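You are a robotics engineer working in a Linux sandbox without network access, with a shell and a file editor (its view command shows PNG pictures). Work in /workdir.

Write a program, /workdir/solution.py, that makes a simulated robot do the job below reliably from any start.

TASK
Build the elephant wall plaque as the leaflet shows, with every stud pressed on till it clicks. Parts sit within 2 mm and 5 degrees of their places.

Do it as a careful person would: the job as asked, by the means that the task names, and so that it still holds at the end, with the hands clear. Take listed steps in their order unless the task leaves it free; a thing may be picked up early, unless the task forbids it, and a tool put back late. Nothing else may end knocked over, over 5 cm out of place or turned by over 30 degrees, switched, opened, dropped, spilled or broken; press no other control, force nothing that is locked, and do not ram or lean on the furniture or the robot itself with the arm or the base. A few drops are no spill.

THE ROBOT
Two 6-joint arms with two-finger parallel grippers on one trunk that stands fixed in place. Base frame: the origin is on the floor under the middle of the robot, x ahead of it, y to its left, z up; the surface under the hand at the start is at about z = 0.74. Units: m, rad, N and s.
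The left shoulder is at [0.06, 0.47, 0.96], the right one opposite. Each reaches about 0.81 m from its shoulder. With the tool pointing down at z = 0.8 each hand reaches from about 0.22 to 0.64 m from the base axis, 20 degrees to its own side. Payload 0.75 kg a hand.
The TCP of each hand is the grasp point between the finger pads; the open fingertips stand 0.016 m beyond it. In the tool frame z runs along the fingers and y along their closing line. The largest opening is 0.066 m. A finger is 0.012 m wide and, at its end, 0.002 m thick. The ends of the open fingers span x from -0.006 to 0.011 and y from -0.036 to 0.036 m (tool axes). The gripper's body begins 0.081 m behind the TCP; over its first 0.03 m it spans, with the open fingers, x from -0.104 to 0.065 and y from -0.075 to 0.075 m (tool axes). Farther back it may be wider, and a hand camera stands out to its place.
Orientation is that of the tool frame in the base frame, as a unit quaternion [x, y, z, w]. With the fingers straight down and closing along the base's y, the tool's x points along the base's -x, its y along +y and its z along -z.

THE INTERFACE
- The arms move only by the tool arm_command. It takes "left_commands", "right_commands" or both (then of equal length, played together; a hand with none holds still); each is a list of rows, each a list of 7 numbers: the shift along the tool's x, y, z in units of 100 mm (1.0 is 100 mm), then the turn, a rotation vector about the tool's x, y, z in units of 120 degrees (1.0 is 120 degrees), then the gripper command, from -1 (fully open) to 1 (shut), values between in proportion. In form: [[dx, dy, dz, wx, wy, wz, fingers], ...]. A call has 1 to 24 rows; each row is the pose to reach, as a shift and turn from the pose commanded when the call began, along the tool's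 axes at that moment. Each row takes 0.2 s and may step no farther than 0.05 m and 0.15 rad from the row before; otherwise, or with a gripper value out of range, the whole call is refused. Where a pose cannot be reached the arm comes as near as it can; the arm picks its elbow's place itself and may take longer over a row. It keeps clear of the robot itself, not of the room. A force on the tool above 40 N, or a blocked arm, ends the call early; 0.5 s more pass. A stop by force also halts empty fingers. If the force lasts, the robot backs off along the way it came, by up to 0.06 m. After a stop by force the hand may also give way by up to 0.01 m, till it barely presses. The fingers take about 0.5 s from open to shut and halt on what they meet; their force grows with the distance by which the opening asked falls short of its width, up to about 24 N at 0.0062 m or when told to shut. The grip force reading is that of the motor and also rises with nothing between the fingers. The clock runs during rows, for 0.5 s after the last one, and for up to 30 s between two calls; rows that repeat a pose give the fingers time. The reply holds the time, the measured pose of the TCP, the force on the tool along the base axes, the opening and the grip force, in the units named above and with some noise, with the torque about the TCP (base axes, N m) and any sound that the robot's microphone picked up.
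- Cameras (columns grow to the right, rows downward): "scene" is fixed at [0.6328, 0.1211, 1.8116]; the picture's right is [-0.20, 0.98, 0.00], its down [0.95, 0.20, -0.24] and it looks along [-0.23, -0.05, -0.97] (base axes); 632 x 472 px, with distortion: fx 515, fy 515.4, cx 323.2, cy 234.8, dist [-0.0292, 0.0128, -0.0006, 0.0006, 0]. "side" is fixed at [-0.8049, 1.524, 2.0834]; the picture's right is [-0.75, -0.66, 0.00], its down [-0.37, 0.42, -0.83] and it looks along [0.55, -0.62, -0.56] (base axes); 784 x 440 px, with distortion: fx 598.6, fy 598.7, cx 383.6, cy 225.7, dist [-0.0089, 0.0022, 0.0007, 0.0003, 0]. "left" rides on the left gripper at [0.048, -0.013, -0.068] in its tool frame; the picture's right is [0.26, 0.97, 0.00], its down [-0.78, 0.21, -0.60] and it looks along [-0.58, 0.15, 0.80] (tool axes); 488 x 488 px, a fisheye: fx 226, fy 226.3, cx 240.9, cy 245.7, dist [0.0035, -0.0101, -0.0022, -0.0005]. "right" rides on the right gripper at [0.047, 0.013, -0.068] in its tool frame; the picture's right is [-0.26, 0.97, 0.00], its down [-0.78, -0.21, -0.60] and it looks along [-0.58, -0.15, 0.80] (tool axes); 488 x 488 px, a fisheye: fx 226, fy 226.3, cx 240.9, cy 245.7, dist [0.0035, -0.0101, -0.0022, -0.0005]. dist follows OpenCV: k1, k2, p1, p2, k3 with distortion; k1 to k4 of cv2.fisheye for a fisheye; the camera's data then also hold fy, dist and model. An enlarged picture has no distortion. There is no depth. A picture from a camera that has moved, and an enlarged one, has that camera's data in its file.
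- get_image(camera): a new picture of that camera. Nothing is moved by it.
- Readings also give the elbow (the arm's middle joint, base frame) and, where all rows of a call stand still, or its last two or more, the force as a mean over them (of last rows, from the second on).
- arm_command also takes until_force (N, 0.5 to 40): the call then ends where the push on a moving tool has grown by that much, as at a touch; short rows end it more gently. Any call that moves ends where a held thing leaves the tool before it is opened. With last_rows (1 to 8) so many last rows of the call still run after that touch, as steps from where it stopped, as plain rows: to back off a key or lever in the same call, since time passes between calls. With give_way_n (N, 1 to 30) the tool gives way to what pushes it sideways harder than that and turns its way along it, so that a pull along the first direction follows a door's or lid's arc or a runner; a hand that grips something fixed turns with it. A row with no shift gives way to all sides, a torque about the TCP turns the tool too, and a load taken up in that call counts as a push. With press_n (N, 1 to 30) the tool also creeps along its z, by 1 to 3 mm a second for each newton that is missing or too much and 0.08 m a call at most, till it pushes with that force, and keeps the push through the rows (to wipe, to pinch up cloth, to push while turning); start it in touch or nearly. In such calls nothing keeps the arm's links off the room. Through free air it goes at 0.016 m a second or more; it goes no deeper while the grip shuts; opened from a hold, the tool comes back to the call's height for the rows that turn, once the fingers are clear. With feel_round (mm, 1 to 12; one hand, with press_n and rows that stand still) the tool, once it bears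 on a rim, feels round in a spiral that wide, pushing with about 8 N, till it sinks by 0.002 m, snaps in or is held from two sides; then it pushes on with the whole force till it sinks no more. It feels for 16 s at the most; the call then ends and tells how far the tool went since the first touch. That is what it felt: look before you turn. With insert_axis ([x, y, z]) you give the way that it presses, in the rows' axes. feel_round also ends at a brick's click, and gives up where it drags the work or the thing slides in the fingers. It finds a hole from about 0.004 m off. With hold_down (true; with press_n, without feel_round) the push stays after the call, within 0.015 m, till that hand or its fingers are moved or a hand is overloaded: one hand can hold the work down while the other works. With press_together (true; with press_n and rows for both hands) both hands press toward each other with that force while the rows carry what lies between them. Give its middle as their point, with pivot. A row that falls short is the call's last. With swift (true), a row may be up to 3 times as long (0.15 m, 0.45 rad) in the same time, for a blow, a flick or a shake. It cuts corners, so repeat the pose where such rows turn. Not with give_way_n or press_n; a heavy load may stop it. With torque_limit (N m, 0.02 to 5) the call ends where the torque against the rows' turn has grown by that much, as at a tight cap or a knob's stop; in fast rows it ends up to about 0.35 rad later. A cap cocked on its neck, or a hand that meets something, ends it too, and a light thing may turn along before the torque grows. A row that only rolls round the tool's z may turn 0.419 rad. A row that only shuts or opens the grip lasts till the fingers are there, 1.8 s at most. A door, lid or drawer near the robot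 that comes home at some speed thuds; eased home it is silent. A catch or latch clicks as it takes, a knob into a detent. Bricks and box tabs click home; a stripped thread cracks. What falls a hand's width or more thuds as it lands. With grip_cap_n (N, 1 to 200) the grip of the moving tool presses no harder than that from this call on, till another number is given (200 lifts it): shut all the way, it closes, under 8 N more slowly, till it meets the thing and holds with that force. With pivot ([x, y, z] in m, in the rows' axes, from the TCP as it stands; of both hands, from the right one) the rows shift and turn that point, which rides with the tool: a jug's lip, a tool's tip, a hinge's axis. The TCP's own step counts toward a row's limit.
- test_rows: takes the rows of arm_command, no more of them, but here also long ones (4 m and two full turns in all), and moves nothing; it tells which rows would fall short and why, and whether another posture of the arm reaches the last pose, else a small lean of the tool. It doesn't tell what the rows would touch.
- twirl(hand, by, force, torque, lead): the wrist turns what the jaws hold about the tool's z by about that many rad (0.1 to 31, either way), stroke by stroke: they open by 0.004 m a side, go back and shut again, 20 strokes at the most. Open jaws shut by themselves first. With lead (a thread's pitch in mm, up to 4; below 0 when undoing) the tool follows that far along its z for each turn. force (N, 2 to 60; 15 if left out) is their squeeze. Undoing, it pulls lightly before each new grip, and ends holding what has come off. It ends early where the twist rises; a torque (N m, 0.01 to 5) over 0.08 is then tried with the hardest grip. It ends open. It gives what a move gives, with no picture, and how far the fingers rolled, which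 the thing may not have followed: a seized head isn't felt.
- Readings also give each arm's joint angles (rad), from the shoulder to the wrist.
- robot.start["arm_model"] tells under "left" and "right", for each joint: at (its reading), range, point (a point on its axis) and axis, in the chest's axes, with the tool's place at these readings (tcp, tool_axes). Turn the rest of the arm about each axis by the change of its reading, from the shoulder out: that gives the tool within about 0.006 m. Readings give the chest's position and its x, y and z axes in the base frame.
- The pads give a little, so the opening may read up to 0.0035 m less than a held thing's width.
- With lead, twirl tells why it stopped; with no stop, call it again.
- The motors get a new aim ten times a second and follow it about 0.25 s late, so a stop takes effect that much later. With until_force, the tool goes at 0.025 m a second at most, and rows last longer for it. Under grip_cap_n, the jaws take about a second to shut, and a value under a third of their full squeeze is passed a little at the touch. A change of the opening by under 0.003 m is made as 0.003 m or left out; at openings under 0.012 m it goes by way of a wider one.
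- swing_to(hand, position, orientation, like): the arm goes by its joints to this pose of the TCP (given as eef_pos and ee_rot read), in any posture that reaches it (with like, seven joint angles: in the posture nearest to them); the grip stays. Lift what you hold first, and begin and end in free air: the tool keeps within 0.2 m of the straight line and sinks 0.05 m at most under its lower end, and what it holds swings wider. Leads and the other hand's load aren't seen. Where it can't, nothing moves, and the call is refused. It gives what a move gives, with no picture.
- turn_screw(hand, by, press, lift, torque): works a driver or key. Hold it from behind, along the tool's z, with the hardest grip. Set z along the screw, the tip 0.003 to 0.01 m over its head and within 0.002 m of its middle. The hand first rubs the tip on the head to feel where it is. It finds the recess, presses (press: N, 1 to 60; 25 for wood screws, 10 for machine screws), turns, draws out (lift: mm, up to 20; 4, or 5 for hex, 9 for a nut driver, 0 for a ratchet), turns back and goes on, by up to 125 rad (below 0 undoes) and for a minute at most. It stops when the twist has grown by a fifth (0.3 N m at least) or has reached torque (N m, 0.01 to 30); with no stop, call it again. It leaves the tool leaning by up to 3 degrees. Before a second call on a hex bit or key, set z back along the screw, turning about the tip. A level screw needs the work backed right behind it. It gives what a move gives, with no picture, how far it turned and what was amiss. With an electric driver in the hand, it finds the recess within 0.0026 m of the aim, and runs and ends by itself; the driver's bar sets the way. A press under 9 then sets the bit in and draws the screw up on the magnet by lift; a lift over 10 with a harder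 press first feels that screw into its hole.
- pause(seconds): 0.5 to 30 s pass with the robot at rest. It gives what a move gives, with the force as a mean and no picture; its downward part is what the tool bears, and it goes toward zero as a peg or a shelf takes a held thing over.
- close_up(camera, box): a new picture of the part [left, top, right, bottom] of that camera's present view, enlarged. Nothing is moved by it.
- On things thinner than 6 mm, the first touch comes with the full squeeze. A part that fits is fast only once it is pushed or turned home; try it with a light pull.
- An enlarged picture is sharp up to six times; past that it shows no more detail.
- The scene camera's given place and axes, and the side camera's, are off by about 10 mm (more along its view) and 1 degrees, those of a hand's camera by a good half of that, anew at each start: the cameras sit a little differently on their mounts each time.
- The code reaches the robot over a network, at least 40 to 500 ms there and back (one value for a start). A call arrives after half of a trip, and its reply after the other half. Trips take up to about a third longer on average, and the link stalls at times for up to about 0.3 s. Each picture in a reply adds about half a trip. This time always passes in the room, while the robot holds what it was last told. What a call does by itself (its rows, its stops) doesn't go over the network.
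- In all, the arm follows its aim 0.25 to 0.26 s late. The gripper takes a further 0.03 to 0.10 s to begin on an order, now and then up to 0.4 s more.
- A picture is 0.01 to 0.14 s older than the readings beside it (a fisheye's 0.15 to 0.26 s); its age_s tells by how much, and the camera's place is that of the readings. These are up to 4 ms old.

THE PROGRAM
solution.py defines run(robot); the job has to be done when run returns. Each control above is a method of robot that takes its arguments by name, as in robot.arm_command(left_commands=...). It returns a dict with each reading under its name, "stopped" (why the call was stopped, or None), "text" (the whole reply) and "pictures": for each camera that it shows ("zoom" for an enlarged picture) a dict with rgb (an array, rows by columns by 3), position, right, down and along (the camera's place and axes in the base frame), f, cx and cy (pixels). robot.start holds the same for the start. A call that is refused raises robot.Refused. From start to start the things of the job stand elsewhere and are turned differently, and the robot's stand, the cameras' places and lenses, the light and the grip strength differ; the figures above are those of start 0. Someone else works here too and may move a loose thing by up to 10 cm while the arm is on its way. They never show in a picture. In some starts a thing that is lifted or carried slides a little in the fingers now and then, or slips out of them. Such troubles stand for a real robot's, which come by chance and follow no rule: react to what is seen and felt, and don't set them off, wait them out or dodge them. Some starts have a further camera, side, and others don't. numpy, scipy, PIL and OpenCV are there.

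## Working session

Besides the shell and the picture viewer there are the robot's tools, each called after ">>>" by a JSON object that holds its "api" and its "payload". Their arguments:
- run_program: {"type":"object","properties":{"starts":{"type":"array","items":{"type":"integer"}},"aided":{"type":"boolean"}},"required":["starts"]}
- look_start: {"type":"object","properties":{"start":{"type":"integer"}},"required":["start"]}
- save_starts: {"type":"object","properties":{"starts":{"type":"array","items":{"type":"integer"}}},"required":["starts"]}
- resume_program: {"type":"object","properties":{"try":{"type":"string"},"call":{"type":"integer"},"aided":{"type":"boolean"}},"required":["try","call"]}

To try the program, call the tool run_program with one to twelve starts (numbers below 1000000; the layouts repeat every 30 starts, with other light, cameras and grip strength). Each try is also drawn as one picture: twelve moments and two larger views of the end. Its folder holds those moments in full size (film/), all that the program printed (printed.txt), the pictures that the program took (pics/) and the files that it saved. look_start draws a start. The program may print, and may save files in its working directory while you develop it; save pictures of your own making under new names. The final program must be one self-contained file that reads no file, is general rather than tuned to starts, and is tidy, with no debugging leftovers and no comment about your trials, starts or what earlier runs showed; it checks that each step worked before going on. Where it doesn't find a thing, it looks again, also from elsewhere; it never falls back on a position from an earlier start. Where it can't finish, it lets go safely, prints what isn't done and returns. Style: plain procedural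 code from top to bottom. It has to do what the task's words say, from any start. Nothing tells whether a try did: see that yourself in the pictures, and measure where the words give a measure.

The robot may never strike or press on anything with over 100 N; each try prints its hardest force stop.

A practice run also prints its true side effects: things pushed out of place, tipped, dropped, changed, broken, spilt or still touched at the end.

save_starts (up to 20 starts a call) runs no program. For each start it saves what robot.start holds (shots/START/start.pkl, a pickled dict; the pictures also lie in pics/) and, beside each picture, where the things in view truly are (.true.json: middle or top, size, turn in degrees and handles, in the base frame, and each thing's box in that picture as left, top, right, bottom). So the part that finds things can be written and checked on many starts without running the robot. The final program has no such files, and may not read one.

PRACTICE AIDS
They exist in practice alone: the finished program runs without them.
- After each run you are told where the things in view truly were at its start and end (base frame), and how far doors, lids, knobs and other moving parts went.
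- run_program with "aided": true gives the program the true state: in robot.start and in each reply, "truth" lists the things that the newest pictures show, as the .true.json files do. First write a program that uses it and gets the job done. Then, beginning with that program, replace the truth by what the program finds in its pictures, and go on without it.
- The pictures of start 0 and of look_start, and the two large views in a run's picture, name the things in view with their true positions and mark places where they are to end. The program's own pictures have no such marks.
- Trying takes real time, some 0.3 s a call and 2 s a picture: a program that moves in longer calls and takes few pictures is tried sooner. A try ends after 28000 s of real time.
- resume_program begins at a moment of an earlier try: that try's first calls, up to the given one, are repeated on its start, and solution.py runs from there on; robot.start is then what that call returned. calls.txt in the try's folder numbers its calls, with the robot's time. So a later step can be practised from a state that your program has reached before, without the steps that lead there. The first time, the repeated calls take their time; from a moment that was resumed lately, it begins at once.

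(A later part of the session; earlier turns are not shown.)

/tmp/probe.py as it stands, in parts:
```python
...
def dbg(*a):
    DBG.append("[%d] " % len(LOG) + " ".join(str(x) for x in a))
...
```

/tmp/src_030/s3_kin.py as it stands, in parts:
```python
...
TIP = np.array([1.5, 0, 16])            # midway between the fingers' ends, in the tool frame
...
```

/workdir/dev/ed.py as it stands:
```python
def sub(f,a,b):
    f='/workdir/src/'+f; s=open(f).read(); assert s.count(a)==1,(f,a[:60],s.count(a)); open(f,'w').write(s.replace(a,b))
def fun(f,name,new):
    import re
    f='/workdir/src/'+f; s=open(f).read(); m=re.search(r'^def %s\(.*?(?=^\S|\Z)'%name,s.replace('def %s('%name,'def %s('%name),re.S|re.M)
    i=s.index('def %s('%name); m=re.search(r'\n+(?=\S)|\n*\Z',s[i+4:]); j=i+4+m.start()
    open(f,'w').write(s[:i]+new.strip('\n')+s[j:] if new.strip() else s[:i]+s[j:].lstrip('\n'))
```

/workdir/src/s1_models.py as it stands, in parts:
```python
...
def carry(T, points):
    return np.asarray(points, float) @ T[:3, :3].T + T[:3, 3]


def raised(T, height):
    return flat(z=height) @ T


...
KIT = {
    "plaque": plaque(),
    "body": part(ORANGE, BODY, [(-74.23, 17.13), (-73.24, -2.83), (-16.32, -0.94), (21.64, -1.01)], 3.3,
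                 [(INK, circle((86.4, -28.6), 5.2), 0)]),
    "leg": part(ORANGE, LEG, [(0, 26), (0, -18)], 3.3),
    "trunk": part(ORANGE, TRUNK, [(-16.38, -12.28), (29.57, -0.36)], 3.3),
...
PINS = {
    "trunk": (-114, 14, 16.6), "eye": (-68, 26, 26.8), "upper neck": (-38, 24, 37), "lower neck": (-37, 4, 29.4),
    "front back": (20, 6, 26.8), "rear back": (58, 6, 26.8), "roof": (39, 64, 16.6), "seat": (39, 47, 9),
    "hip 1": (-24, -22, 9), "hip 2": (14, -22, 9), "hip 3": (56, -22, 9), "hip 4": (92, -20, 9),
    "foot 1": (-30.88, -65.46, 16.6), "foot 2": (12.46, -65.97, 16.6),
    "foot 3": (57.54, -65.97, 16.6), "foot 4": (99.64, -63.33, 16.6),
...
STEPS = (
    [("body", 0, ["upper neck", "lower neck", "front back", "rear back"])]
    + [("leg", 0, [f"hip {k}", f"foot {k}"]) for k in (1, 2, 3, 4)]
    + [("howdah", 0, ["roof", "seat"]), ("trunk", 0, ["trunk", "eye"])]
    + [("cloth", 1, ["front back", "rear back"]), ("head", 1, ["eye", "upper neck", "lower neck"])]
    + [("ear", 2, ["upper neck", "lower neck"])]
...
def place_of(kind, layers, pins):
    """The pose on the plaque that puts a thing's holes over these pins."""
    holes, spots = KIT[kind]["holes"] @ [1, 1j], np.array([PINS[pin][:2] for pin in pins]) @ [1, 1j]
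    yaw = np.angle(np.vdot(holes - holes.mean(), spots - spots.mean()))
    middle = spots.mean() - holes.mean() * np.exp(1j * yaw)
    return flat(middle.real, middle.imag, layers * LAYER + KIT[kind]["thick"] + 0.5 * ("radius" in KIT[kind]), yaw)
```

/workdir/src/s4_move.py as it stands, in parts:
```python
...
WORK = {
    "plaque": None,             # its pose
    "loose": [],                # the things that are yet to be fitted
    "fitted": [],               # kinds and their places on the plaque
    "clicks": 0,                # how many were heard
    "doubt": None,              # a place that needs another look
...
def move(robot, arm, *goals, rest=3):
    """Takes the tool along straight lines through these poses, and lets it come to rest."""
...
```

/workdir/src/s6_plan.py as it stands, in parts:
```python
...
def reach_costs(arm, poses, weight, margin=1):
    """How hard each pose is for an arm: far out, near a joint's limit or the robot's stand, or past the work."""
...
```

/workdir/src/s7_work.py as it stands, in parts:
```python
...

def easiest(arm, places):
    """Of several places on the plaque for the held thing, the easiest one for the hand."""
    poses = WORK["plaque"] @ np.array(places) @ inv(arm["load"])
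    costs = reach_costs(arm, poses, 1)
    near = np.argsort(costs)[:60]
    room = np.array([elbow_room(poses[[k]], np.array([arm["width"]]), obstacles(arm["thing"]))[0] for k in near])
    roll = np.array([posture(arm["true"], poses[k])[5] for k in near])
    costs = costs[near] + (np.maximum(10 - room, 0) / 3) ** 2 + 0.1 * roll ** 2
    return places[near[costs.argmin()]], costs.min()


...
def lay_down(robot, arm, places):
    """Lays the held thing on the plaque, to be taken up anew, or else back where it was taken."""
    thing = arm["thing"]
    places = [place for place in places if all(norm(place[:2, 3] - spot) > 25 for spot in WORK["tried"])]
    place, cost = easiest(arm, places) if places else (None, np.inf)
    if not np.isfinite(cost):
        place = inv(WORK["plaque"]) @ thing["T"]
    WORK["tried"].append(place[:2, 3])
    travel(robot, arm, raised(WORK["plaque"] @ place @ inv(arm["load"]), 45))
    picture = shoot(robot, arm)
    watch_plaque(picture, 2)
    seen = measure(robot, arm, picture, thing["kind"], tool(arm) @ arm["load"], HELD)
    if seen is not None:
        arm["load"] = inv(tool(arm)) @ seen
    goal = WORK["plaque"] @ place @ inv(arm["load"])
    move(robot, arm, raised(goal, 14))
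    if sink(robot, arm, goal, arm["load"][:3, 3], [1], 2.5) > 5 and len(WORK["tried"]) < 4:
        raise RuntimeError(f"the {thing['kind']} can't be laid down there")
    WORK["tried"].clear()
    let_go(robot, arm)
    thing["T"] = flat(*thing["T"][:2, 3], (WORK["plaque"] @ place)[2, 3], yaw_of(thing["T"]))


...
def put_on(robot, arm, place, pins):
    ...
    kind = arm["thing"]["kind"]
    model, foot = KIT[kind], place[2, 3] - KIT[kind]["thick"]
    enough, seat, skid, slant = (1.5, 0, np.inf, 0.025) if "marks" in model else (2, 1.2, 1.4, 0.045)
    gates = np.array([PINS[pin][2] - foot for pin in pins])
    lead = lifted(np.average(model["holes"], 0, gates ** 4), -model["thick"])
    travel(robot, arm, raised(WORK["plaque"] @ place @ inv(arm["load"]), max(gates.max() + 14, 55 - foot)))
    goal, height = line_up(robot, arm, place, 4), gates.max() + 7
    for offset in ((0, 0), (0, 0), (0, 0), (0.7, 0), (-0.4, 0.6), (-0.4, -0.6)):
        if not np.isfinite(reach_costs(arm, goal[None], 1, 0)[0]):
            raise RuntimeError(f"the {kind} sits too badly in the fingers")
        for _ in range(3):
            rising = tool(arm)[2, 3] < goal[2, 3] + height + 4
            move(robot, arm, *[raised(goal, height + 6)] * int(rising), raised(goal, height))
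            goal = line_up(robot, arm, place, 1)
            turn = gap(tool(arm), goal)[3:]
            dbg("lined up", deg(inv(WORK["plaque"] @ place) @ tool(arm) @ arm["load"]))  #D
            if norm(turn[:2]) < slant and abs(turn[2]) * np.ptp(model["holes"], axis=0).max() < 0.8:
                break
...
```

```bash
cd /workdir/dev; cat > e_.py <<'E'
from ed import *
sub("s7_work.py",'''def easiest(arm, places):''','''def overhang(arm):
    """How far the fingertips stand out below the held thing's foot."""
    corners = TIP + [(x, side * arm["width"] / 2, 0) for x in (-4, 6.5) for side in (1, -1)]
    return max(0, -carry(inv(arm["load"]), corners)[:, 2].min() - KIT[arm["thing"]["kind"]]["thick"])


def easiest(arm, places):''')
sub("s7_work.py",'''    goal = WORK["plaque"] @ place @ inv(arm["load"])
    move(robot, arm, raised(goal, 14))''','''    goal = raised(WORK["plaque"] @ place @ inv(arm["load"]), overhang(arm))
    move(robot, arm, raised(goal, 14))''')
sub("s7_work.py",'''        if not np.isfinite(reach_costs(arm, goal[None], 1, 0)[0]):
''','''        dbg("overhang %.1f" % overhang(arm))  #D
        if overhang(arm) > gates.min() - 3.5 or not np.isfinite(reach_costs(arm, goal[None], 1, 0)[0]):
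''')
E
python e_.py; cd ..; sh dev/mk.sh full.py; cat src/s[0-9]*.py > /tmp/all.py; cd /tmp; python - <<'E'
exec(open("/tmp/all.py").read())
for kind,layers,pins in STEPS:
    place=place_of(kind,layers,pins); foot=place[2,3]-KIT[kind]["thick"]
    print(kind,[round(PINS[p][2]-foot,1) for p in pins],end="; ")
E
```

```text
body [np.float64(37.0), np.float64(29.4), np.float64(26.8), np.float64(26.8)]; leg [np.float64(9.0), np.float64(16.6)]; leg [np.float64(9.0), np.float64(16.6)]; leg [np.float64(9.0), np.float64(16.6)]; leg [np.float64(9.0), np.float64(16.6)]; howdah [np.float64(16.6), np.float64(9.0)]; trunk [np.float64(16.6), np.float64(26.8)]; cloth [np.float64(16.7), np.float64(16.7)]; head [np.float64(16.7), np.float64(26.9), np.float64(19.3)]; ear [np.float64(16.8), np.float64(9.2)]; yellow stud [np.float64(6.0)]; yellow stud [np.float64(6.0)]; yellow stud [np.float64(6.0)]; yellow stud [np.float64(6.0)]; mirror stud [np.float64(6.0)]; mirror stud [np.float64(6.2)]; mirror stud [np.float64(6.0)]; mirror stud [np.float64(6.1)]; mirror stud [np.float64(6.1)]; black stud [np.float64(6.1)]; 
```

>>> {"api": "run_program", "payload": {"starts": [60,61,63,67,73,46,48,49,69,72,75,74]}}

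```text
start 60: the program ran to its end; ended at 1764 s after 1326 calls; force stops 0; side effects: none; picture: runs/033_start60/film.png
truly, at the start (base frame, m): elephant plaque middle [0.438, 0.108, 0.765], turned -89.0 degrees; elephant body middle [0.272, 0.463, 0.75], turned -84.0 degrees; elephant trunk middle [0.366, 0.534, 0.75], turned -84.0 degrees; red howdah middle [0.482, -0.125, 0.75], turned -9.0 degrees; elephant head middle [0.378, 0.411, 0.75], turned -84.0 degrees; saddle cloth middle [0.604, 0.491, 0.745], turned -138.0 degrees; elephant ear middle [0.482, 0.421, 0.75], turned -84.0 degrees; elephant leg middle [0.305, -0.146, 0.75], turned -81.0 degrees; elephant leg middle [0.315, -0.201, 0.75], turned -81.0 degrees; elephant leg middle [0.324, -0.256, 0.75], turned -81.0 degrees; elephant leg middle [0.333, -0.311, 0.75], turned -81.0 degrees; mirror stud middle [0.427, -0.127, 0.75], turned -81.0 degrees; mirror stud middle [0.435, -0.17, 0.75], turned -81.0 degrees; mirror stud middle [0.469, -0.204, 0.75], turned -9.0 degrees; mirror stud middle [0.449, -0.257, 0.75], turned -81.0 degrees; mirror stud middle [0.456, -0.298, 0.75], turned -81.0 degrees
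truly, at the end (base frame, m): elephant plaque middle [0.431, 0.117, 0.765], turned -89.0 degrees; elephant body middle [0.438, 0.079, 0.758], turned -89.0 degrees; elephant trunk middle [0.455, 0.215, 0.758], turned -89.0 degrees; red howdah middle [0.496, 0.079, 0.758], turned -89.0 degrees; elephant head middle [0.447, 0.172, 0.768], turned -89.0 degrees; saddle cloth middle [0.445, 0.079, 0.768], turned -89.0 degrees; elephant ear middle [0.444, 0.15, 0.778], turned -89.0 degrees; elephant leg middle [0.384, 0.104, 0.758], turned -91.0 degrees; elephant leg middle [0.388, 0.021, 0.758], turned -78.0 degrees; elephant leg middle [0.385, 0.06, 0.758], turned -87.0 degrees; elephant leg middle [0.383, 0.145, 0.758], turned -98.0 degrees; mirror stud middle [0.496, 0.08, 0.769], turned 10.0 degrees; mirror stud middle [0.437, 0.097, 0.779], turned 44.0 degrees; mirror stud middle [0.438, 0.059, 0.779], turned -56.0 degrees; mirror stud middle [0.454, 0.156, 0.789], turned 58.0 degrees; mirror stud middle [0.442, 0.231, 0.769], turned 43.0 degrees
Trying again: the leg isn't where it was.
The plaque is built.

start 61: the program ran to its end; ended at 1701 s after 1293 calls; force stops 0; side effects: none; picture: runs/033_start61/film.png
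truly, at the start (base frame, m): elephant plaque middle [0.391, 0.117, 0.765], turned 102.0 degrees; elephant body middle [0.336, 0.442, 0.75], turned -89.0 degrees; elephant trunk middle [0.435, 0.506, 0.75], turned -89.0 degrees; red howdah middle [0.553, -0.132, 0.75], turned -89.0 degrees; elephant head middle [0.438, 0.382, 0.75], turned -89.0 degrees; saddle cloth middle [0.531, 0.483, 0.75], turned -112.0 degrees; elephant ear middle [0.691, 0.377, 0.745], turned -16.0 degrees; elephant leg middle [0.358, -0.119, 0.75], turned -89.0 degrees; elephant leg middle [0.345, -0.166, 0.75], turned -89.0 degrees; elephant leg middle [0.36, -0.231, 0.75], turned -89.0 degrees; elephant leg middle [0.361, -0.287, 0.75], turned -89.0 degrees; mirror stud middle [0.481, -0.118, 0.75], turned -89.0 degrees; mirror stud middle [0.482, -0.161, 0.75], turned -89.0 degrees; mirror stud middle [0.515, -0.209, 0.75], turned -80.0 degrees; mirror stud middle [0.484, -0.249, 0.75], turned -89.0 degrees; mirror stud middle [0.485, -0.291, 0.75], turned -89.0 degrees
truly, at the end (base frame, m): elephant plaque middle [0.39, 0.117, 0.765], turned 102.0 degrees; elephant body middle [0.377, 0.153, 0.758], turned 102.0 degrees; elephant trunk middle [0.385, 0.016, 0.758], turned 103.0 degrees; red howdah middle [0.32, 0.141, 0.758], turned 102.0 degrees; elephant head middle [0.385, 0.06, 0.768], turned 102.0 degrees; saddle cloth middle [0.369, 0.153, 0.768], turned 102.0 degrees; elephant ear middle [0.384, 0.082, 0.778], turned 102.0 degrees; elephant leg middle [0.434, 0.138, 0.758], turned 100.0 degrees; elephant leg middle [0.425, 0.181, 0.758], turned 104.0 degrees; elephant leg middle [0.442, 0.098, 0.758], turned 92.0 degrees; elephant leg middle [0.414, 0.219, 0.758],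 turned 112.0 degrees; mirror stud middle [0.375, 0.075, 0.789], turned -27.0 degrees; mirror stud middle [0.32, 0.142, 0.769], turned -89.0 degrees; mirror stud middle [0.372, 0.172, 0.779], turned -78.0 degrees; mirror stud middle [0.38, 0.135, 0.779], turned -22.0 degrees; mirror stud middle [0.401, 0.003, 0.769], turned -37.0 degrees
The plaque is built.

start 63: the program ran to its end; ended at 1570 s after 1154 calls; force stops 0; side effects: none; picture: runs/033_start63/film.png
truly, at the start (base frame, m): elephant plaque middle [0.397, 0.086, 0.765], turned -95.0 degrees; elephant body middle [0.292, 0.418, 0.75], turned -89.0 degrees; elephant trunk middle [0.391, 0.481, 0.75], turned -89.0 degrees; red howdah middle [0.493, -0.192, 0.75], turned -88.0 degrees; elephant head middle [0.393, 0.357, 0.75], turned -89.0 degrees; saddle cloth middle [0.502, 0.376, 0.75], turned -64.0 degrees; elephant ear middle [0.657, 0.392, 0.745], turned -152.0 degrees; elephant leg middle [0.298, -0.181, 0.75], turned -88.0 degrees; elephant leg middle [0.299, -0.237, 0.75], turned -88.0 degrees; elephant leg middle [0.301, -0.293, 0.75], turned -88.0 degrees; elephant leg middle [0.303, -0.349, 0.75], turned -88.0 degrees; mirror stud middle [0.421, -0.178, 0.75], turned -88.0 degrees; mirror stud middle [0.434, -0.224, 0.75], turned -61.0 degrees; mirror stud middle [0.466, -0.267, 0.75], turned -26.0 degrees; mirror stud middle [0.425, -0.31, 0.75], turned -88.0 degrees; mirror stud middle [0.427, -0.352, 0.75], turned -88.0 degrees
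truly, at the end (base frame, m): elephant plaque middle [0.391, 0.091, 0.765], turned -96.0 degrees; elephant body middle [0.393, 0.052, 0.758], turned -96.0 degrees; elephant trunk middle [0.427, 0.185, 0.758], turned -95.0 degrees; red howdah middle [0.451, 0.046, 0.758], turned -95.0 degrees; elephant head middle [0.413, 0.143, 0.768], turned -96.0 degrees; saddle cloth middle [0.4, 0.051, 0.768], turned -96.0 degrees; elephant ear middle [0.408, 0.122, 0.778], turned -96.0 degrees; elephant leg middle [0.347, 0.125, 0.758], turned -104.0 degrees; elephant leg middle [0.337, 0.001, 0.758], turned -86.0 degrees; elephant leg middle [0.343, 0.084, 0.758], turned -97.0 degrees; elephant leg middle [0.339, 0.04, 0.758], turned -94.0 degrees; mirror stud middle [0.451, 0.046, 0.769], turned 45.0 degrees; mirror stud middle [0.395, 0.071, 0.779], turned 71.0 degrees; mirror stud middle [0.419, 0.127, 0.789], turned 111.0 degrees; mirror stud middle [0.392, 0.033, 0.779], turned -44.0 degrees; mirror stud middle [0.416, 0.203, 0.769], turned -101.0 degrees
Trying again: a tray's rim is in the way beside the ear.
The plaque is built.

start 67: the program ran to its end; ended at 1993 s after 1368 calls; force stops 0; side effects: none; picture: runs/033_start67/film.png
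truly, at the start (base frame, m): elephant plaque middle [0.476, 0.11, 0.765], turned 175.0 degrees; elephant body middle [0.393, 0.388, 0.75], turned -90.0 degrees; elephant trunk middle [0.493, 0.449, 0.75], turned -90.0 degrees; red howdah middle [0.592, -0.192, 0.75], turned -84.0 degrees; elephant head middle [0.493, 0.325, 0.75], turned -90.0 degrees; saddle cloth middle [0.708, 0.352, 0.745], turned -96.0 degrees; elephant ear middle [0.611, 0.434, 0.75], turned 130.0 degrees; elephant leg middle [0.395, -0.193, 0.75], turned -84.0 degrees; elephant leg middle [0.401, -0.249, 0.75], turned -84.0 degrees; elephant leg middle [0.406, -0.305, 0.75], turned -84.0 degrees; elephant leg middle [0.412, -0.361, 0.75], turned -84.0 degrees; mirror stud middle [0.505, -0.19, 0.75], turned 23.0 degrees; mirror stud middle [0.523, -0.227, 0.75], turned -84.0 degrees; mirror stud middle [0.527, -0.27, 0.75], turned -84.0 degrees; mirror stud middle [0.531, -0.314, 0.75], turned -84.0 degrees; mirror stud middle [0.535, -0.356, 0.75], turned -84.0 degrees
truly, at the end (base frame, m): elephant plaque middle [0.436, 0.108, 0.765], turned 174.0 degrees; elephant body middle [0.398, 0.106, 0.758], turned 174.0 degrees; elephant trunk middle [0.531, 0.072, 0.758], turned 174.0 degrees; red howdah middle [0.391, 0.048, 0.758], turned 174.0 degrees; elephant head middle [0.488, 0.086, 0.768], turned 175.0 degrees; saddle cloth middle [0.396, 0.099, 0.768], turned 174.0 degrees; elephant ear middle [0.467, 0.091, 0.778], turned 175.0 degrees; elephant leg middle [0.429, 0.156, 0.758], turned 173.0 degrees; elephant leg middle [0.346, 0.162, 0.758], turned -176.0 degrees; elephant leg middle [0.385, 0.16, 0.758], turned 176.0 degrees; elephant leg middle [0.47, 0.151, 0.758], turned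 166.0 degrees; mirror stud middle [0.378, 0.107, 0.779], turned -54.0 degrees; mirror stud middle [0.391, 0.048, 0.769], turned -34.0 degrees; mirror stud middle [0.548, 0.083, 0.769], turned 164.0 degrees; mirror stud middle [0.415, 0.104, 0.779], turned -176.0 degrees; mirror stud middle [0.471, 0.08, 0.789], turned 134.0 degrees
Trying again: the mirror stud sits too badly in the fingers.
The plaque is built.

start 73: the program ran to its end; ended at 1476 s after 1193 calls; force stops 0; side effects: none; picture: runs/033_start73/film.png
truly, at the start (base frame, m): elephant plaque middle [0.461, 0.124, 0.765], turned -78.0 degrees; elephant body middle [0.31, 0.444, 0.75], turned -92.0 degrees; elephant trunk middle [0.412, 0.503, 0.75], turned -92.0 degrees; red howdah middle [0.555, -0.122, 0.75], turned -86.0 degrees; elephant head middle [0.408, 0.379, 0.75], turned -92.0 degrees; saddle cloth middle [0.636, 0.501, 0.745], turned -10.0 degrees; elephant ear middle [0.517, 0.484, 0.75], turned -72.0 degrees; elephant leg middle [0.359, -0.118, 0.75], turned -86.0 degrees; elephant leg middle [0.352, -0.186, 0.75], turned -88.0 degrees; elephant leg middle [0.366, -0.23, 0.75], turned -86.0 degrees; elephant leg middle [0.37, -0.285, 0.75], turned -86.0 degrees; mirror stud middle [0.46, -0.153, 0.75], turned -149.0 degrees; mirror stud middle [0.483, -0.211, 0.75], turned -125.0 degrees; mirror stud middle [0.531, -0.193, 0.75], turned 128.0 degrees; mirror stud middle [0.491, -0.243, 0.75], turned -86.0 degrees; mirror stud middle [0.494, -0.285, 0.75], turned -86.0 degrees
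truly, at the end (base frame, m): elephant plaque middle [0.423, 0.124, 0.765], turned -80.0 degrees; elephant body middle [0.436, 0.088, 0.758], turned -79.0 degrees; elephant trunk middle [0.431, 0.225, 0.758], turned -79.0 degrees; red howdah middle [0.493, 0.097, 0.758], turned -80.0 degrees; elephant head middle [0.43, 0.181, 0.768], turned -79.0 degrees; saddle cloth middle [0.443, 0.088, 0.768], turned -80.0 degrees; elephant ear middle [0.431, 0.159, 0.778], turned -79.0 degrees; elephant leg middle [0.378, 0.104, 0.758], turned -81.0 degrees; elephant leg middle [0.372, 0.145, 0.758], turned -88.0 degrees; elephant leg middle [0.396, 0.023, 0.758], turned -70.0 degrees; elephant leg middle [0.387, 0.061, 0.758], turned -78.0 degrees; mirror stud middle [0.44, 0.068, 0.779], turned -144.0 degrees; mirror stud middle [0.433, 0.106, 0.779], turned 111.0 degrees; mirror stud middle [0.416, 0.239, 0.769], turned -18.0 degrees; mirror stud middle [0.493, 0.098, 0.769], turned 19.0 degrees; mirror stud middle [0.44, 0.166, 0.789], turned 75.0 degrees
Trying again: a tray's rim is in the way beside the cloth.
The plaque is built.

start 46: the program ran to its end; ended at 1712 s after 1305 calls; force stops 0; side effects: none; picture: runs/033_start46/film.png
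truly, at the start (base frame, m): elephant plaque middle [0.501, 0.037, 0.765], turned -6.0 degrees; elephant body middle [0.359, 0.352, 0.75], turned -92.0 degrees; elephant trunk middle [0.461, 0.411, 0.75], turned -92.0 degrees; red howdah middle [0.595, -0.169, 0.75], turned -43.0 degrees; elephant head middle [0.457, 0.287, 0.75], turned -92.0 degrees; saddle cloth middle [0.569, 0.374, 0.75], turned 71.0 degrees; elephant ear middle [0.704, 0.35, 0.745], turned 30.0 degrees; elephant leg middle [0.379, -0.164, 0.75], turned 58.0 degrees; elephant leg middle [0.41, -0.228, 0.75], turned -89.0 degrees; elephant leg middle [0.411, -0.284, 0.75], turned -89.0 degrees; elephant leg middle [0.412, -0.34, 0.75], turned -89.0 degrees; mirror stud middle [0.592, -0.27, 0.75], turned 112.0 degrees; mirror stud middle [0.525, -0.199, 0.75], turned 161.0 degrees; mirror stud middle [0.44, -0.153, 0.75], turned -105.0 degrees; mirror stud middle [0.535, -0.303, 0.75], turned -89.0 degrees; mirror stud middle [0.536, -0.345, 0.75], turned -89.0 degrees
truly, at the end (base frame, m): elephant plaque middle [0.454, 0.03, 0.765], turned -6.0 degrees; elephant body middle [0.492, 0.032, 0.758], turned -6.0 degrees; elephant trunk middle [0.359, 0.066, 0.758], turned -5.0 degrees; red howdah middle [0.499, 0.09, 0.758], turned -6.0 degrees; elephant head middle [0.401, 0.052, 0.768], turned -5.0 degrees; saddle cloth middle [0.494, 0.039, 0.768], turned -6.0 degrees; elephant ear middle [0.423, 0.047, 0.778], turned -6.0 degrees; elephant leg middle [0.42, -0.013, 0.758], turned -15.0 degrees; elephant leg middle [0.543, -0.024, 0.758], turned 4.0 degrees; elephant leg middle [0.461, -0.018, 0.758], turned -7.0 degrees; elephant leg middle [0.504, -0.023, 0.758], turned -3.0 degrees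; mirror stud middle [0.474, 0.034, 0.779], turned 150.0 degrees; mirror stud middle [0.418, 0.058, 0.789], turned -100.0 degrees; mirror stud middle [0.512, 0.03, 0.779], turned 89.0 degrees; mirror stud middle [0.499, 0.09, 0.769], turned 70.0 degrees; mirror stud middle [0.342, 0.055, 0.769], turned 82.0 degrees
Trying again: the leg doesn't sit at its place.
Trying again: the leg has slipped.
Trying again: the right arm didn't get to its goal (stopped in row 5 (right hand): the held thing left the tool; the commanded pose is now the measured one).
Trying again: a tray's rim is in the way beside the ear.
Trying again: a tray's rim is in the way beside the yellow stud.
The plaque is built.

start 48: the program ran to its end; ended at 2209 s after 1368 calls; force stops 0; side effects: none; picture: runs/033_start48/film.png
truly, at the start (base frame, m): elephant plaque middle [0.469, 0.057, 0.765], turned 93.0 degrees; elephant body middle [0.383, 0.383, 0.75], turned -90.0 degrees; elephant trunk middle [0.483, 0.444, 0.75], turned -90.0 degrees; red howdah middle [0.589, -0.166, 0.75], turned -85.0 degrees; elephant head middle [0.482, 0.32, 0.75], turned -90.0 degrees; saddle cloth middle [0.73, 0.368, 0.745], turned 116.0 degrees; elephant ear middle [0.604, 0.37, 0.75], turned 142.0 degrees; elephant leg middle [0.401, -0.195, 0.75], turned -84.0 degrees; elephant leg middle [0.407, -0.251, 0.75], turned -84.0 degrees; elephant leg middle [0.413, -0.307, 0.75], turned -84.0 degrees; elephant leg middle [0.419, -0.362, 0.75], turned -84.0 degrees; mirror stud middle [0.538, -0.214, 0.75], turned 61.0 degrees; mirror stud middle [0.575, -0.25, 0.75], turned 45.0 degrees; mirror stud middle [0.533, -0.27, 0.75], turned -84.0 degrees; mirror stud middle [0.538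, -0.314, 0.75], turned -84.0 degrees; mirror stud middle [0.543, -0.356, 0.75], turned -84.0 degrees
truly, at the end (base frame, m): elephant plaque middle [0.436, 0.057, 0.765], turned 96.0 degrees; elephant body middle [0.426, 0.094, 0.758], turned 97.0 degrees; elephant trunk middle [0.421, -0.043, 0.758], turned 97.0 degrees; red howdah middle [0.368, 0.088, 0.758], turned 96.0 degrees; elephant head middle [0.425, 0.001, 0.768], turned 97.0 degrees; saddle cloth middle [0.418, 0.094, 0.768], turned 97.0 degrees; elephant ear middle [0.425, 0.023, 0.778], turned 97.0 degrees; elephant leg middle [0.477, 0.117, 0.758], turned 98.0 degrees; elephant leg middle [0.482, 0.074, 0.758], turned 94.0 degrees; elephant leg middle [0.47, 0.156, 0.758], turned 107.0 degrees; elephant leg middle [0.486, 0.033, 0.758], turned 87.0 degrees; mirror stud middle [0.368, 0.088, 0.769], turned 153.0 degrees; mirror stud middle [0.423, 0.114, 0.779], turned -132.0 degrees; mirror stud middle [0.427, 0.076, 0.779], turned -27.0 degrees; mirror stud middle [0.435, -0.058, 0.769], turned -123.0 degrees; mirror stud middle [0.416, 0.016, 0.789], turned 17.0 degrees
Trying again: a tray's rim is in the way beside the howdah.
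The plaque is built.

start 49: the program ran to its end; ended at 2576 s after 1451 calls; force stops 0; side effects: none; picture: runs/033_start49/film.png
truly, at the start (base frame, m): elephant plaque middle [0.366, 0.116, 0.765], turned -99.0 degrees; elephant body middle [0.218, 0.461, 0.75], turned -95.0 degrees; elephant trunk middle [0.323, 0.514, 0.75], turned -95.0 degrees; red howdah middle [0.456, -0.152, 0.75], turned -96.0 degrees; elephant head middle [0.312, 0.39, 0.75], turned -95.0 degrees; saddle cloth middle [0.54, 0.42, 0.745], turned 59.0 degrees; elephant ear middle [0.438, 0.403, 0.75], turned -75.0 degrees; elephant leg middle [0.263, -0.115, 0.75], turned -96.0 degrees; elephant leg middle [0.258, -0.171, 0.75], turned -96.0 degrees; elephant leg middle [0.252, -0.227, 0.75], turned -96.0 degrees; elephant leg middle [0.247, -0.282, 0.75], turned -96.0 degrees; mirror stud middle [0.403, -0.108, 0.75], turned -126.0 degrees; mirror stud middle [0.373, -0.192, 0.75], turned 146.0 degrees; mirror stud middle [0.438, -0.208, 0.75], turned -43.0 degrees; mirror stud middle [0.373, -0.26, 0.75], turned -96.0 degrees; mirror stud middle [0.369, -0.302, 0.75], turned -96.0 degrees
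truly, at the end (base frame, m): elephant plaque middle [0.366, 0.116, 0.765], turned -99.0 degrees; elephant body middle [0.366, 0.077, 0.758], turned -99.0 degrees; elephant trunk middle [0.407, 0.208, 0.758], turned -99.0 degrees; red howdah middle [0.423, 0.067, 0.758], turned -98.0 degrees; elephant head middle [0.313, 0.389, 0.75], turned -95.0 degrees; saddle cloth middle [0.488, 0.439, 0.754], turned 98.0 degrees; elephant ear middle [0.437, 0.403, 0.75], turned -74.0 degrees; elephant leg middle [0.324, 0.152, 0.758], turned -108.0 degrees; elephant leg middle [0.317, 0.111, 0.758], turned -101.0 degrees; elephant leg middle [0.311, 0.068, 0.758], turned -97.0 degrees; elephant leg middle [0.307, 0.028, 0.758], turned -88.0 degrees; mirror stud middle [0.403, -0.108, 0.75], turned -126.0 degrees; mirror stud middle [0.373, -0.192, 0.75], turned 146.0 degrees; mirror stud middle [0.438, -0.208, 0.75], turned -43.0 degrees; mirror stud middle [0.373, -0.26, 0.75], turned -96.0 degrees; mirror stud middle [0.369, -0.302, 0.75], turned -96.0 degrees
Trying again: the left arm didn't get to its goal (stopped in row 6 (left hand): the held thing left the tool; the commanded pose is now the measured one).
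Trying again: no cloth is to be seen.
Trying again: the cloth isn't where it was.
Trying again: the cloth isn't where it was.
Trying again: the cloth isn't where it was.
Trying again: the cloth isn't where it was.
Trying again: the cloth isn't where it was.
Trying again: no cloth is to be seen.
Trying again: the cloth isn't where it was.
Trying again: the cloth isn't where it was.
Trying again: the cloth isn't where it was.
Trying again: no cloth is to be seen.
Trying again: the cloth isn't where it was.
Trying again: no cloth is to be seen.
Not fitted: cloth, head, ear, yellow stud, yellow stud, yellow stud, yellow stud, mirror stud, mirror stud, mirror stud, mirror stud, mirror stud, black stud.

start 69: the program ran to its end; ended at 1945 s after 1280 calls; force stops 0; side effects: none; picture: runs/033_start69/film.png
truly, at the start (base frame, m): elephant plaque middle [0.36, 0.166, 0.765], turned -177.0 degrees; elephant body middle [0.222, 0.518, 0.75], turned -95.0 degrees; elephant trunk middle [0.327, 0.57, 0.75], turned -95.0 degrees; red howdah middle [0.425, -0.08, 0.75], turned -84.0 degrees; elephant head middle [0.315, 0.447, 0.75], turned -95.0 degrees; saddle cloth middle [0.585, 0.493, 0.745], turned -34.0 degrees; elephant ear middle [0.45, 0.338, 0.745], turned -99.0 degrees; elephant leg middle [0.229, -0.084, 0.75], turned -84.0 degrees; elephant leg middle [0.235, -0.14, 0.75], turned -84.0 degrees; elephant leg middle [0.242, -0.195, 0.75], turned -84.0 degrees; elephant leg middle [0.248, -0.251, 0.75], turned -84.0 degrees; mirror stud middle [0.328, -0.14, 0.75], turned -160.0 degrees; mirror stud middle [0.357, -0.116, 0.75], turned -84.0 degrees; mirror stud middle [0.362, -0.159, 0.75], turned -84.0 degrees; mirror stud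 middle [0.367, -0.203, 0.75], turned -84.0 degrees; mirror stud middle [0.371, -0.245, 0.75], turned -84.0 degrees
truly, at the end (base frame, m): elephant plaque middle [0.359, 0.166, 0.765], turned -176.0 degrees; elephant body middle [0.322, 0.158, 0.758], turned -176.0 degrees; elephant trunk middle [0.459, 0.146, 0.758], turned -176.0 degrees; red howdah middle [0.324, 0.099, 0.758], turned -176.0 degrees; elephant head middle [0.415, 0.153, 0.768], turned -177.0 degrees; saddle cloth middle [0.322, 0.15, 0.768], turned -176.0 degrees; elephant ear middle [0.393, 0.154, 0.778], turned -176.0 degrees; elephant leg middle [0.386, 0.215, 0.758], turned 174.0 degrees; elephant leg middle [0.345, 0.213, 0.758], turned -178.0 degrees; elephant leg middle [0.301, 0.21, 0.758], turned -174.0 degrees; elephant leg middle [0.262, 0.206, 0.758], turned -166.0 degrees; mirror stud middle [0.34, 0.159, 0.779], turned -15.0 degrees; mirror stud middle [0.325, 0.1, 0.769], turned -105.0 degrees; mirror stud middle [0.399, 0.145, 0.789], turned 179.0 degrees; mirror stud middle [0.302, 0.156, 0.779], turned -46.0 degrees; mirror stud middle [0.474, 0.16, 0.769], turned -149.0 degrees
Trying again: a tray's rim is in the way beside the cloth.
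Trying again: the head isn't where it was.
The plaque is built.

start 72: the program ran to its end; ended at 1456 s after 1108 calls; force stops 0; side effects: none; picture: runs/033_start72/film.png
truly, at the start (base frame, m): elephant plaque middle [0.386, 0.053, 0.765], turned -14.0 degrees; elephant body middle [0.275, 0.405, 0.75], turned -86.0 degrees; elephant trunk middle [0.371, 0.474, 0.75], turned -86.0 degrees; red howdah middle [0.494, -0.186, 0.75], turned -91.0 degrees; elephant head middle [0.379, 0.35, 0.75], turned -86.0 degrees; saddle cloth middle [0.637, 0.343, 0.745], turned 125.0 degrees; elephant ear middle [0.645, 0.456, 0.745], turned 175.0 degrees; elephant leg middle [0.299, -0.163, 0.75], turned -91.0 degrees; elephant leg middle [0.298, -0.219, 0.75], turned -91.0 degrees; elephant leg middle [0.296, -0.275, 0.75], turned -91.0 degrees; elephant leg middle [0.295, -0.331, 0.75], turned -91.0 degrees; mirror stud middle [0.432, -0.196, 0.75], turned -146.0 degrees; mirror stud middle [0.464, -0.272, 0.75], turned 175.0 degrees; mirror stud middle [0.42, -0.256, 0.75], turned -91.0 degrees; mirror stud middle [0.419, -0.3, 0.75], turned -91.0 degrees; mirror stud middle [0.418, -0.342, 0.75], turned -91.0 degrees
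truly, at the end (base frame, m): elephant plaque middle [0.386, 0.051, 0.765], turned -13.0 degrees; elephant body middle [0.424, 0.048, 0.758], turned -14.0 degrees; elephant trunk middle [0.297, 0.099, 0.758], turned -14.0 degrees; red howdah middle [0.439, 0.104, 0.758], turned -14.0 degrees; elephant head middle [0.337, 0.08, 0.768], turned -13.0 degrees; saddle cloth middle [0.427, 0.054, 0.768], turned -14.0 degrees; elephant ear middle [0.358, 0.071, 0.778], turned -13.0 degrees; elephant leg middle [0.429, -0.009, 0.758], turned -11.0 degrees; elephant leg middle [0.347, 0.012, 0.758], turned -22.0 degrees; elephant leg middle [0.468, -0.015, 0.758], turned -3.0 degrees; elephant leg middle [0.387, 0.002, 0.758], turned -15.0 degrees; mirror stud middle [0.444, 0.043, 0.779], turned 160.0 degrees; mirror stud middle [0.407, 0.052, 0.779], turned -28.0 degrees; mirror stud middle [0.439, 0.104, 0.769], turned 108.0 degrees; mirror stud middle [0.278, 0.091, 0.769], turned -82.0 degrees; mirror stud middle [0.355, 0.083, 0.789], turned -139.0 degrees
Trying again: the fingers don't get down beside the trunk.
The plaque is built.

start 75: the program ran to its end; ended at 1571 s after 1276 calls; force stops 0; side effects: none; picture: runs/033_start75/film.png
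truly, at the start (base frame, m): elephant plaque middle [0.409, 0.081, 0.765], turned 93.0 degrees; elephant body middle [0.276, 0.411, 0.75], turned -89.0 degrees; elephant trunk middle [0.374, 0.476, 0.75], turned -89.0 degrees; red howdah middle [0.503, -0.189, 0.75], turned -82.0 degrees; elephant head middle [0.378, 0.352, 0.75], turned -89.0 degrees; saddle cloth middle [0.658, 0.387, 0.745], turned 74.0 degrees; elephant ear middle [0.497, 0.368, 0.75], turned -79.0 degrees; elephant leg middle [0.307, -0.2, 0.75], turned -82.0 degrees; elephant leg middle [0.315, -0.256, 0.75], turned -82.0 degrees; elephant leg middle [0.324, -0.311, 0.75], turned -82.0 degrees; elephant leg middle [0.332, -0.367, 0.75], turned -82.0 degrees; mirror stud middle [0.424, -0.232, 0.75], turned -93.0 degrees; mirror stud middle [0.392, -0.252, 0.75], turned -43.0 degrees; mirror stud middle [0.443, -0.271, 0.75], turned -82.0 degrees; mirror stud middle [0.449, -0.314, 0.75], turned -82.0 degrees; mirror stud middle [0.455, -0.356, 0.75], turned -82.0 degrees
truly, at the end (base frame, m): elephant plaque middle [0.408, 0.083, 0.765], turned 94.0 degrees; elephant body middle [0.4, 0.12, 0.758], turned 94.0 degrees; elephant trunk middle [0.388, -0.017, 0.758], turned 94.0 degrees; red howdah middle [0.342, 0.117, 0.758], turned 94.0 degrees; elephant head middle [0.395, 0.027, 0.768], turned 94.0 degrees; saddle cloth middle [0.393, 0.121, 0.768], turned 93.0 degrees; elephant ear middle [0.397, 0.049, 0.778], turned 94.0 degrees; elephant leg middle [0.457, 0.056, 0.758], turned 85.0 degrees; elephant leg middle [0.448, 0.181, 0.758], turned 104.0 degrees; elephant leg middle [0.455, 0.098, 0.758], turned 92.0 degrees; elephant leg middle [0.452, 0.141, 0.758], turned 96.0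 degrees; mirror stud middle [0.342, 0.117, 0.769], turned -101.0 degrees; mirror stud middle [0.402, -0.032, 0.769], turned -46.0 degrees; mirror stud middle [0.387, 0.043, 0.789], turned -78.0 degrees; mirror stud middle [0.401, 0.102, 0.779], turned -49.0 degrees; mirror stud middle [0.399, 0.14, 0.779], turned 108.0 degrees
The plaque is built.

start 74: the program ran to its end; ended at 1093 s after 711 calls; force stops 0; side effects: none; picture: runs/033_start74/film.png
truly, at the start (base frame, m): elephant plaque middle [0.39, 0.177, 0.765], turned 81.0 degrees; elephant body middle [0.245, 0.49, 0.75], turned -90.0 degrees; elephant trunk middle [0.345, 0.552, 0.75], turned -90.0 degrees; red howdah middle [0.458, -0.095, 0.75], turned -86.0 degrees; elephant head middle [0.345, 0.428, 0.75], turned -90.0 degrees; saddle cloth middle [0.588, 0.431, 0.745], turned 29.0 degrees; elephant ear middle [0.447, 0.464, 0.75], turned -124.0 degrees; elephant leg middle [0.262, -0.091, 0.75], turned -86.0 degrees; elephant leg middle [0.266, -0.147, 0.75], turned -86.0 degrees; elephant leg middle [0.27, -0.203, 0.75], turned -86.0 degrees; elephant leg middle [0.274, -0.259, 0.75], turned -86.0 degrees; mirror stud middle [0.434, -0.148, 0.75], turned 148.0 degrees; mirror stud middle [0.353, -0.136, 0.75], turned -91.0 degrees; mirror stud middle [0.391, -0.171, 0.75], turned -86.0 degrees; mirror stud middle [0.394, -0.215, 0.75], turned -86.0 degrees; mirror stud middle [0.397, -0.257, 0.75], turned -86.0 degrees
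truly, at the end (base frame, m): elephant plaque middle [0.389, 0.178, 0.765], turned 82.0 degrees; elephant body middle [0.389, 0.216, 0.758], turned 82.0 degrees; elephant trunk middle [0.349, 0.085, 0.758], turned 82.0 degrees; red howdah middle [0.331, 0.226, 0.758], turned 82.0 degrees; elephant head middle [0.364, 0.127, 0.768], turned 81.0 degrees; saddle cloth middle [0.382, 0.218, 0.768], turned 82.0 degrees; elephant ear middle [0.371, 0.147, 0.778], turned 82.0 degrees; elephant leg middle [0.444, 0.226, 0.758], turned 83.0 degrees; elephant leg middle [0.432, 0.142, 0.758], turned 73.0 degrees; elephant leg middle [0.448, 0.265, 0.758], turned 92.0 degrees; elephant leg middle [0.274, -0.259, 0.75], turned -86.0 degrees; mirror stud middle [0.434, -0.148, 0.75], turned 148.0 degrees; mirror stud middle [0.353, -0.136, 0.75], turned -91.0 degrees; mirror stud middle [0.391, -0.172, 0.75], turned -86.0 degrees; mirror stud middle [0.394, -0.215, 0.75], turned -86.0 degrees; mirror stud middle [0.397, -0.257, 0.75], turned -86.0 degrees
Trying again: no hand can bring the leg to its place.
Trying again: the leg isn't where it was.
Trying again: no hand can bring the yellow stud to its place.
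Trying again: no hand can bring the yellow stud to its place.
Trying again: no hand can bring the yellow stud to its place.
Trying again: no hand can bring the yellow stud to its place.
Trying again: no hand can bring the yellow stud to its place.
Trying again: no hand can bring the yellow stud to its place.
Trying again: no hand can bring the yellow stud to its place.
Trying again: no hand can bring the yellow stud to its place.
Trying again: no hand can bring the yellow stud to its place.
Trying again: no hand can bring the yellow stud to its place.
Trying again: no hand can bring the yellow stud to its place.
Trying again: no hand can bring the yellow stud to its place.
Trying again: no hand can bring the yellow stud to its place.
Trying again: no hand can bring the yellow stud to its place.
Not fitted: yellow stud, yellow stud, yellow stud, yellow stud, mirror stud, mirror stud, mirror stud, mirror stud, mirror stud, black stud.
```

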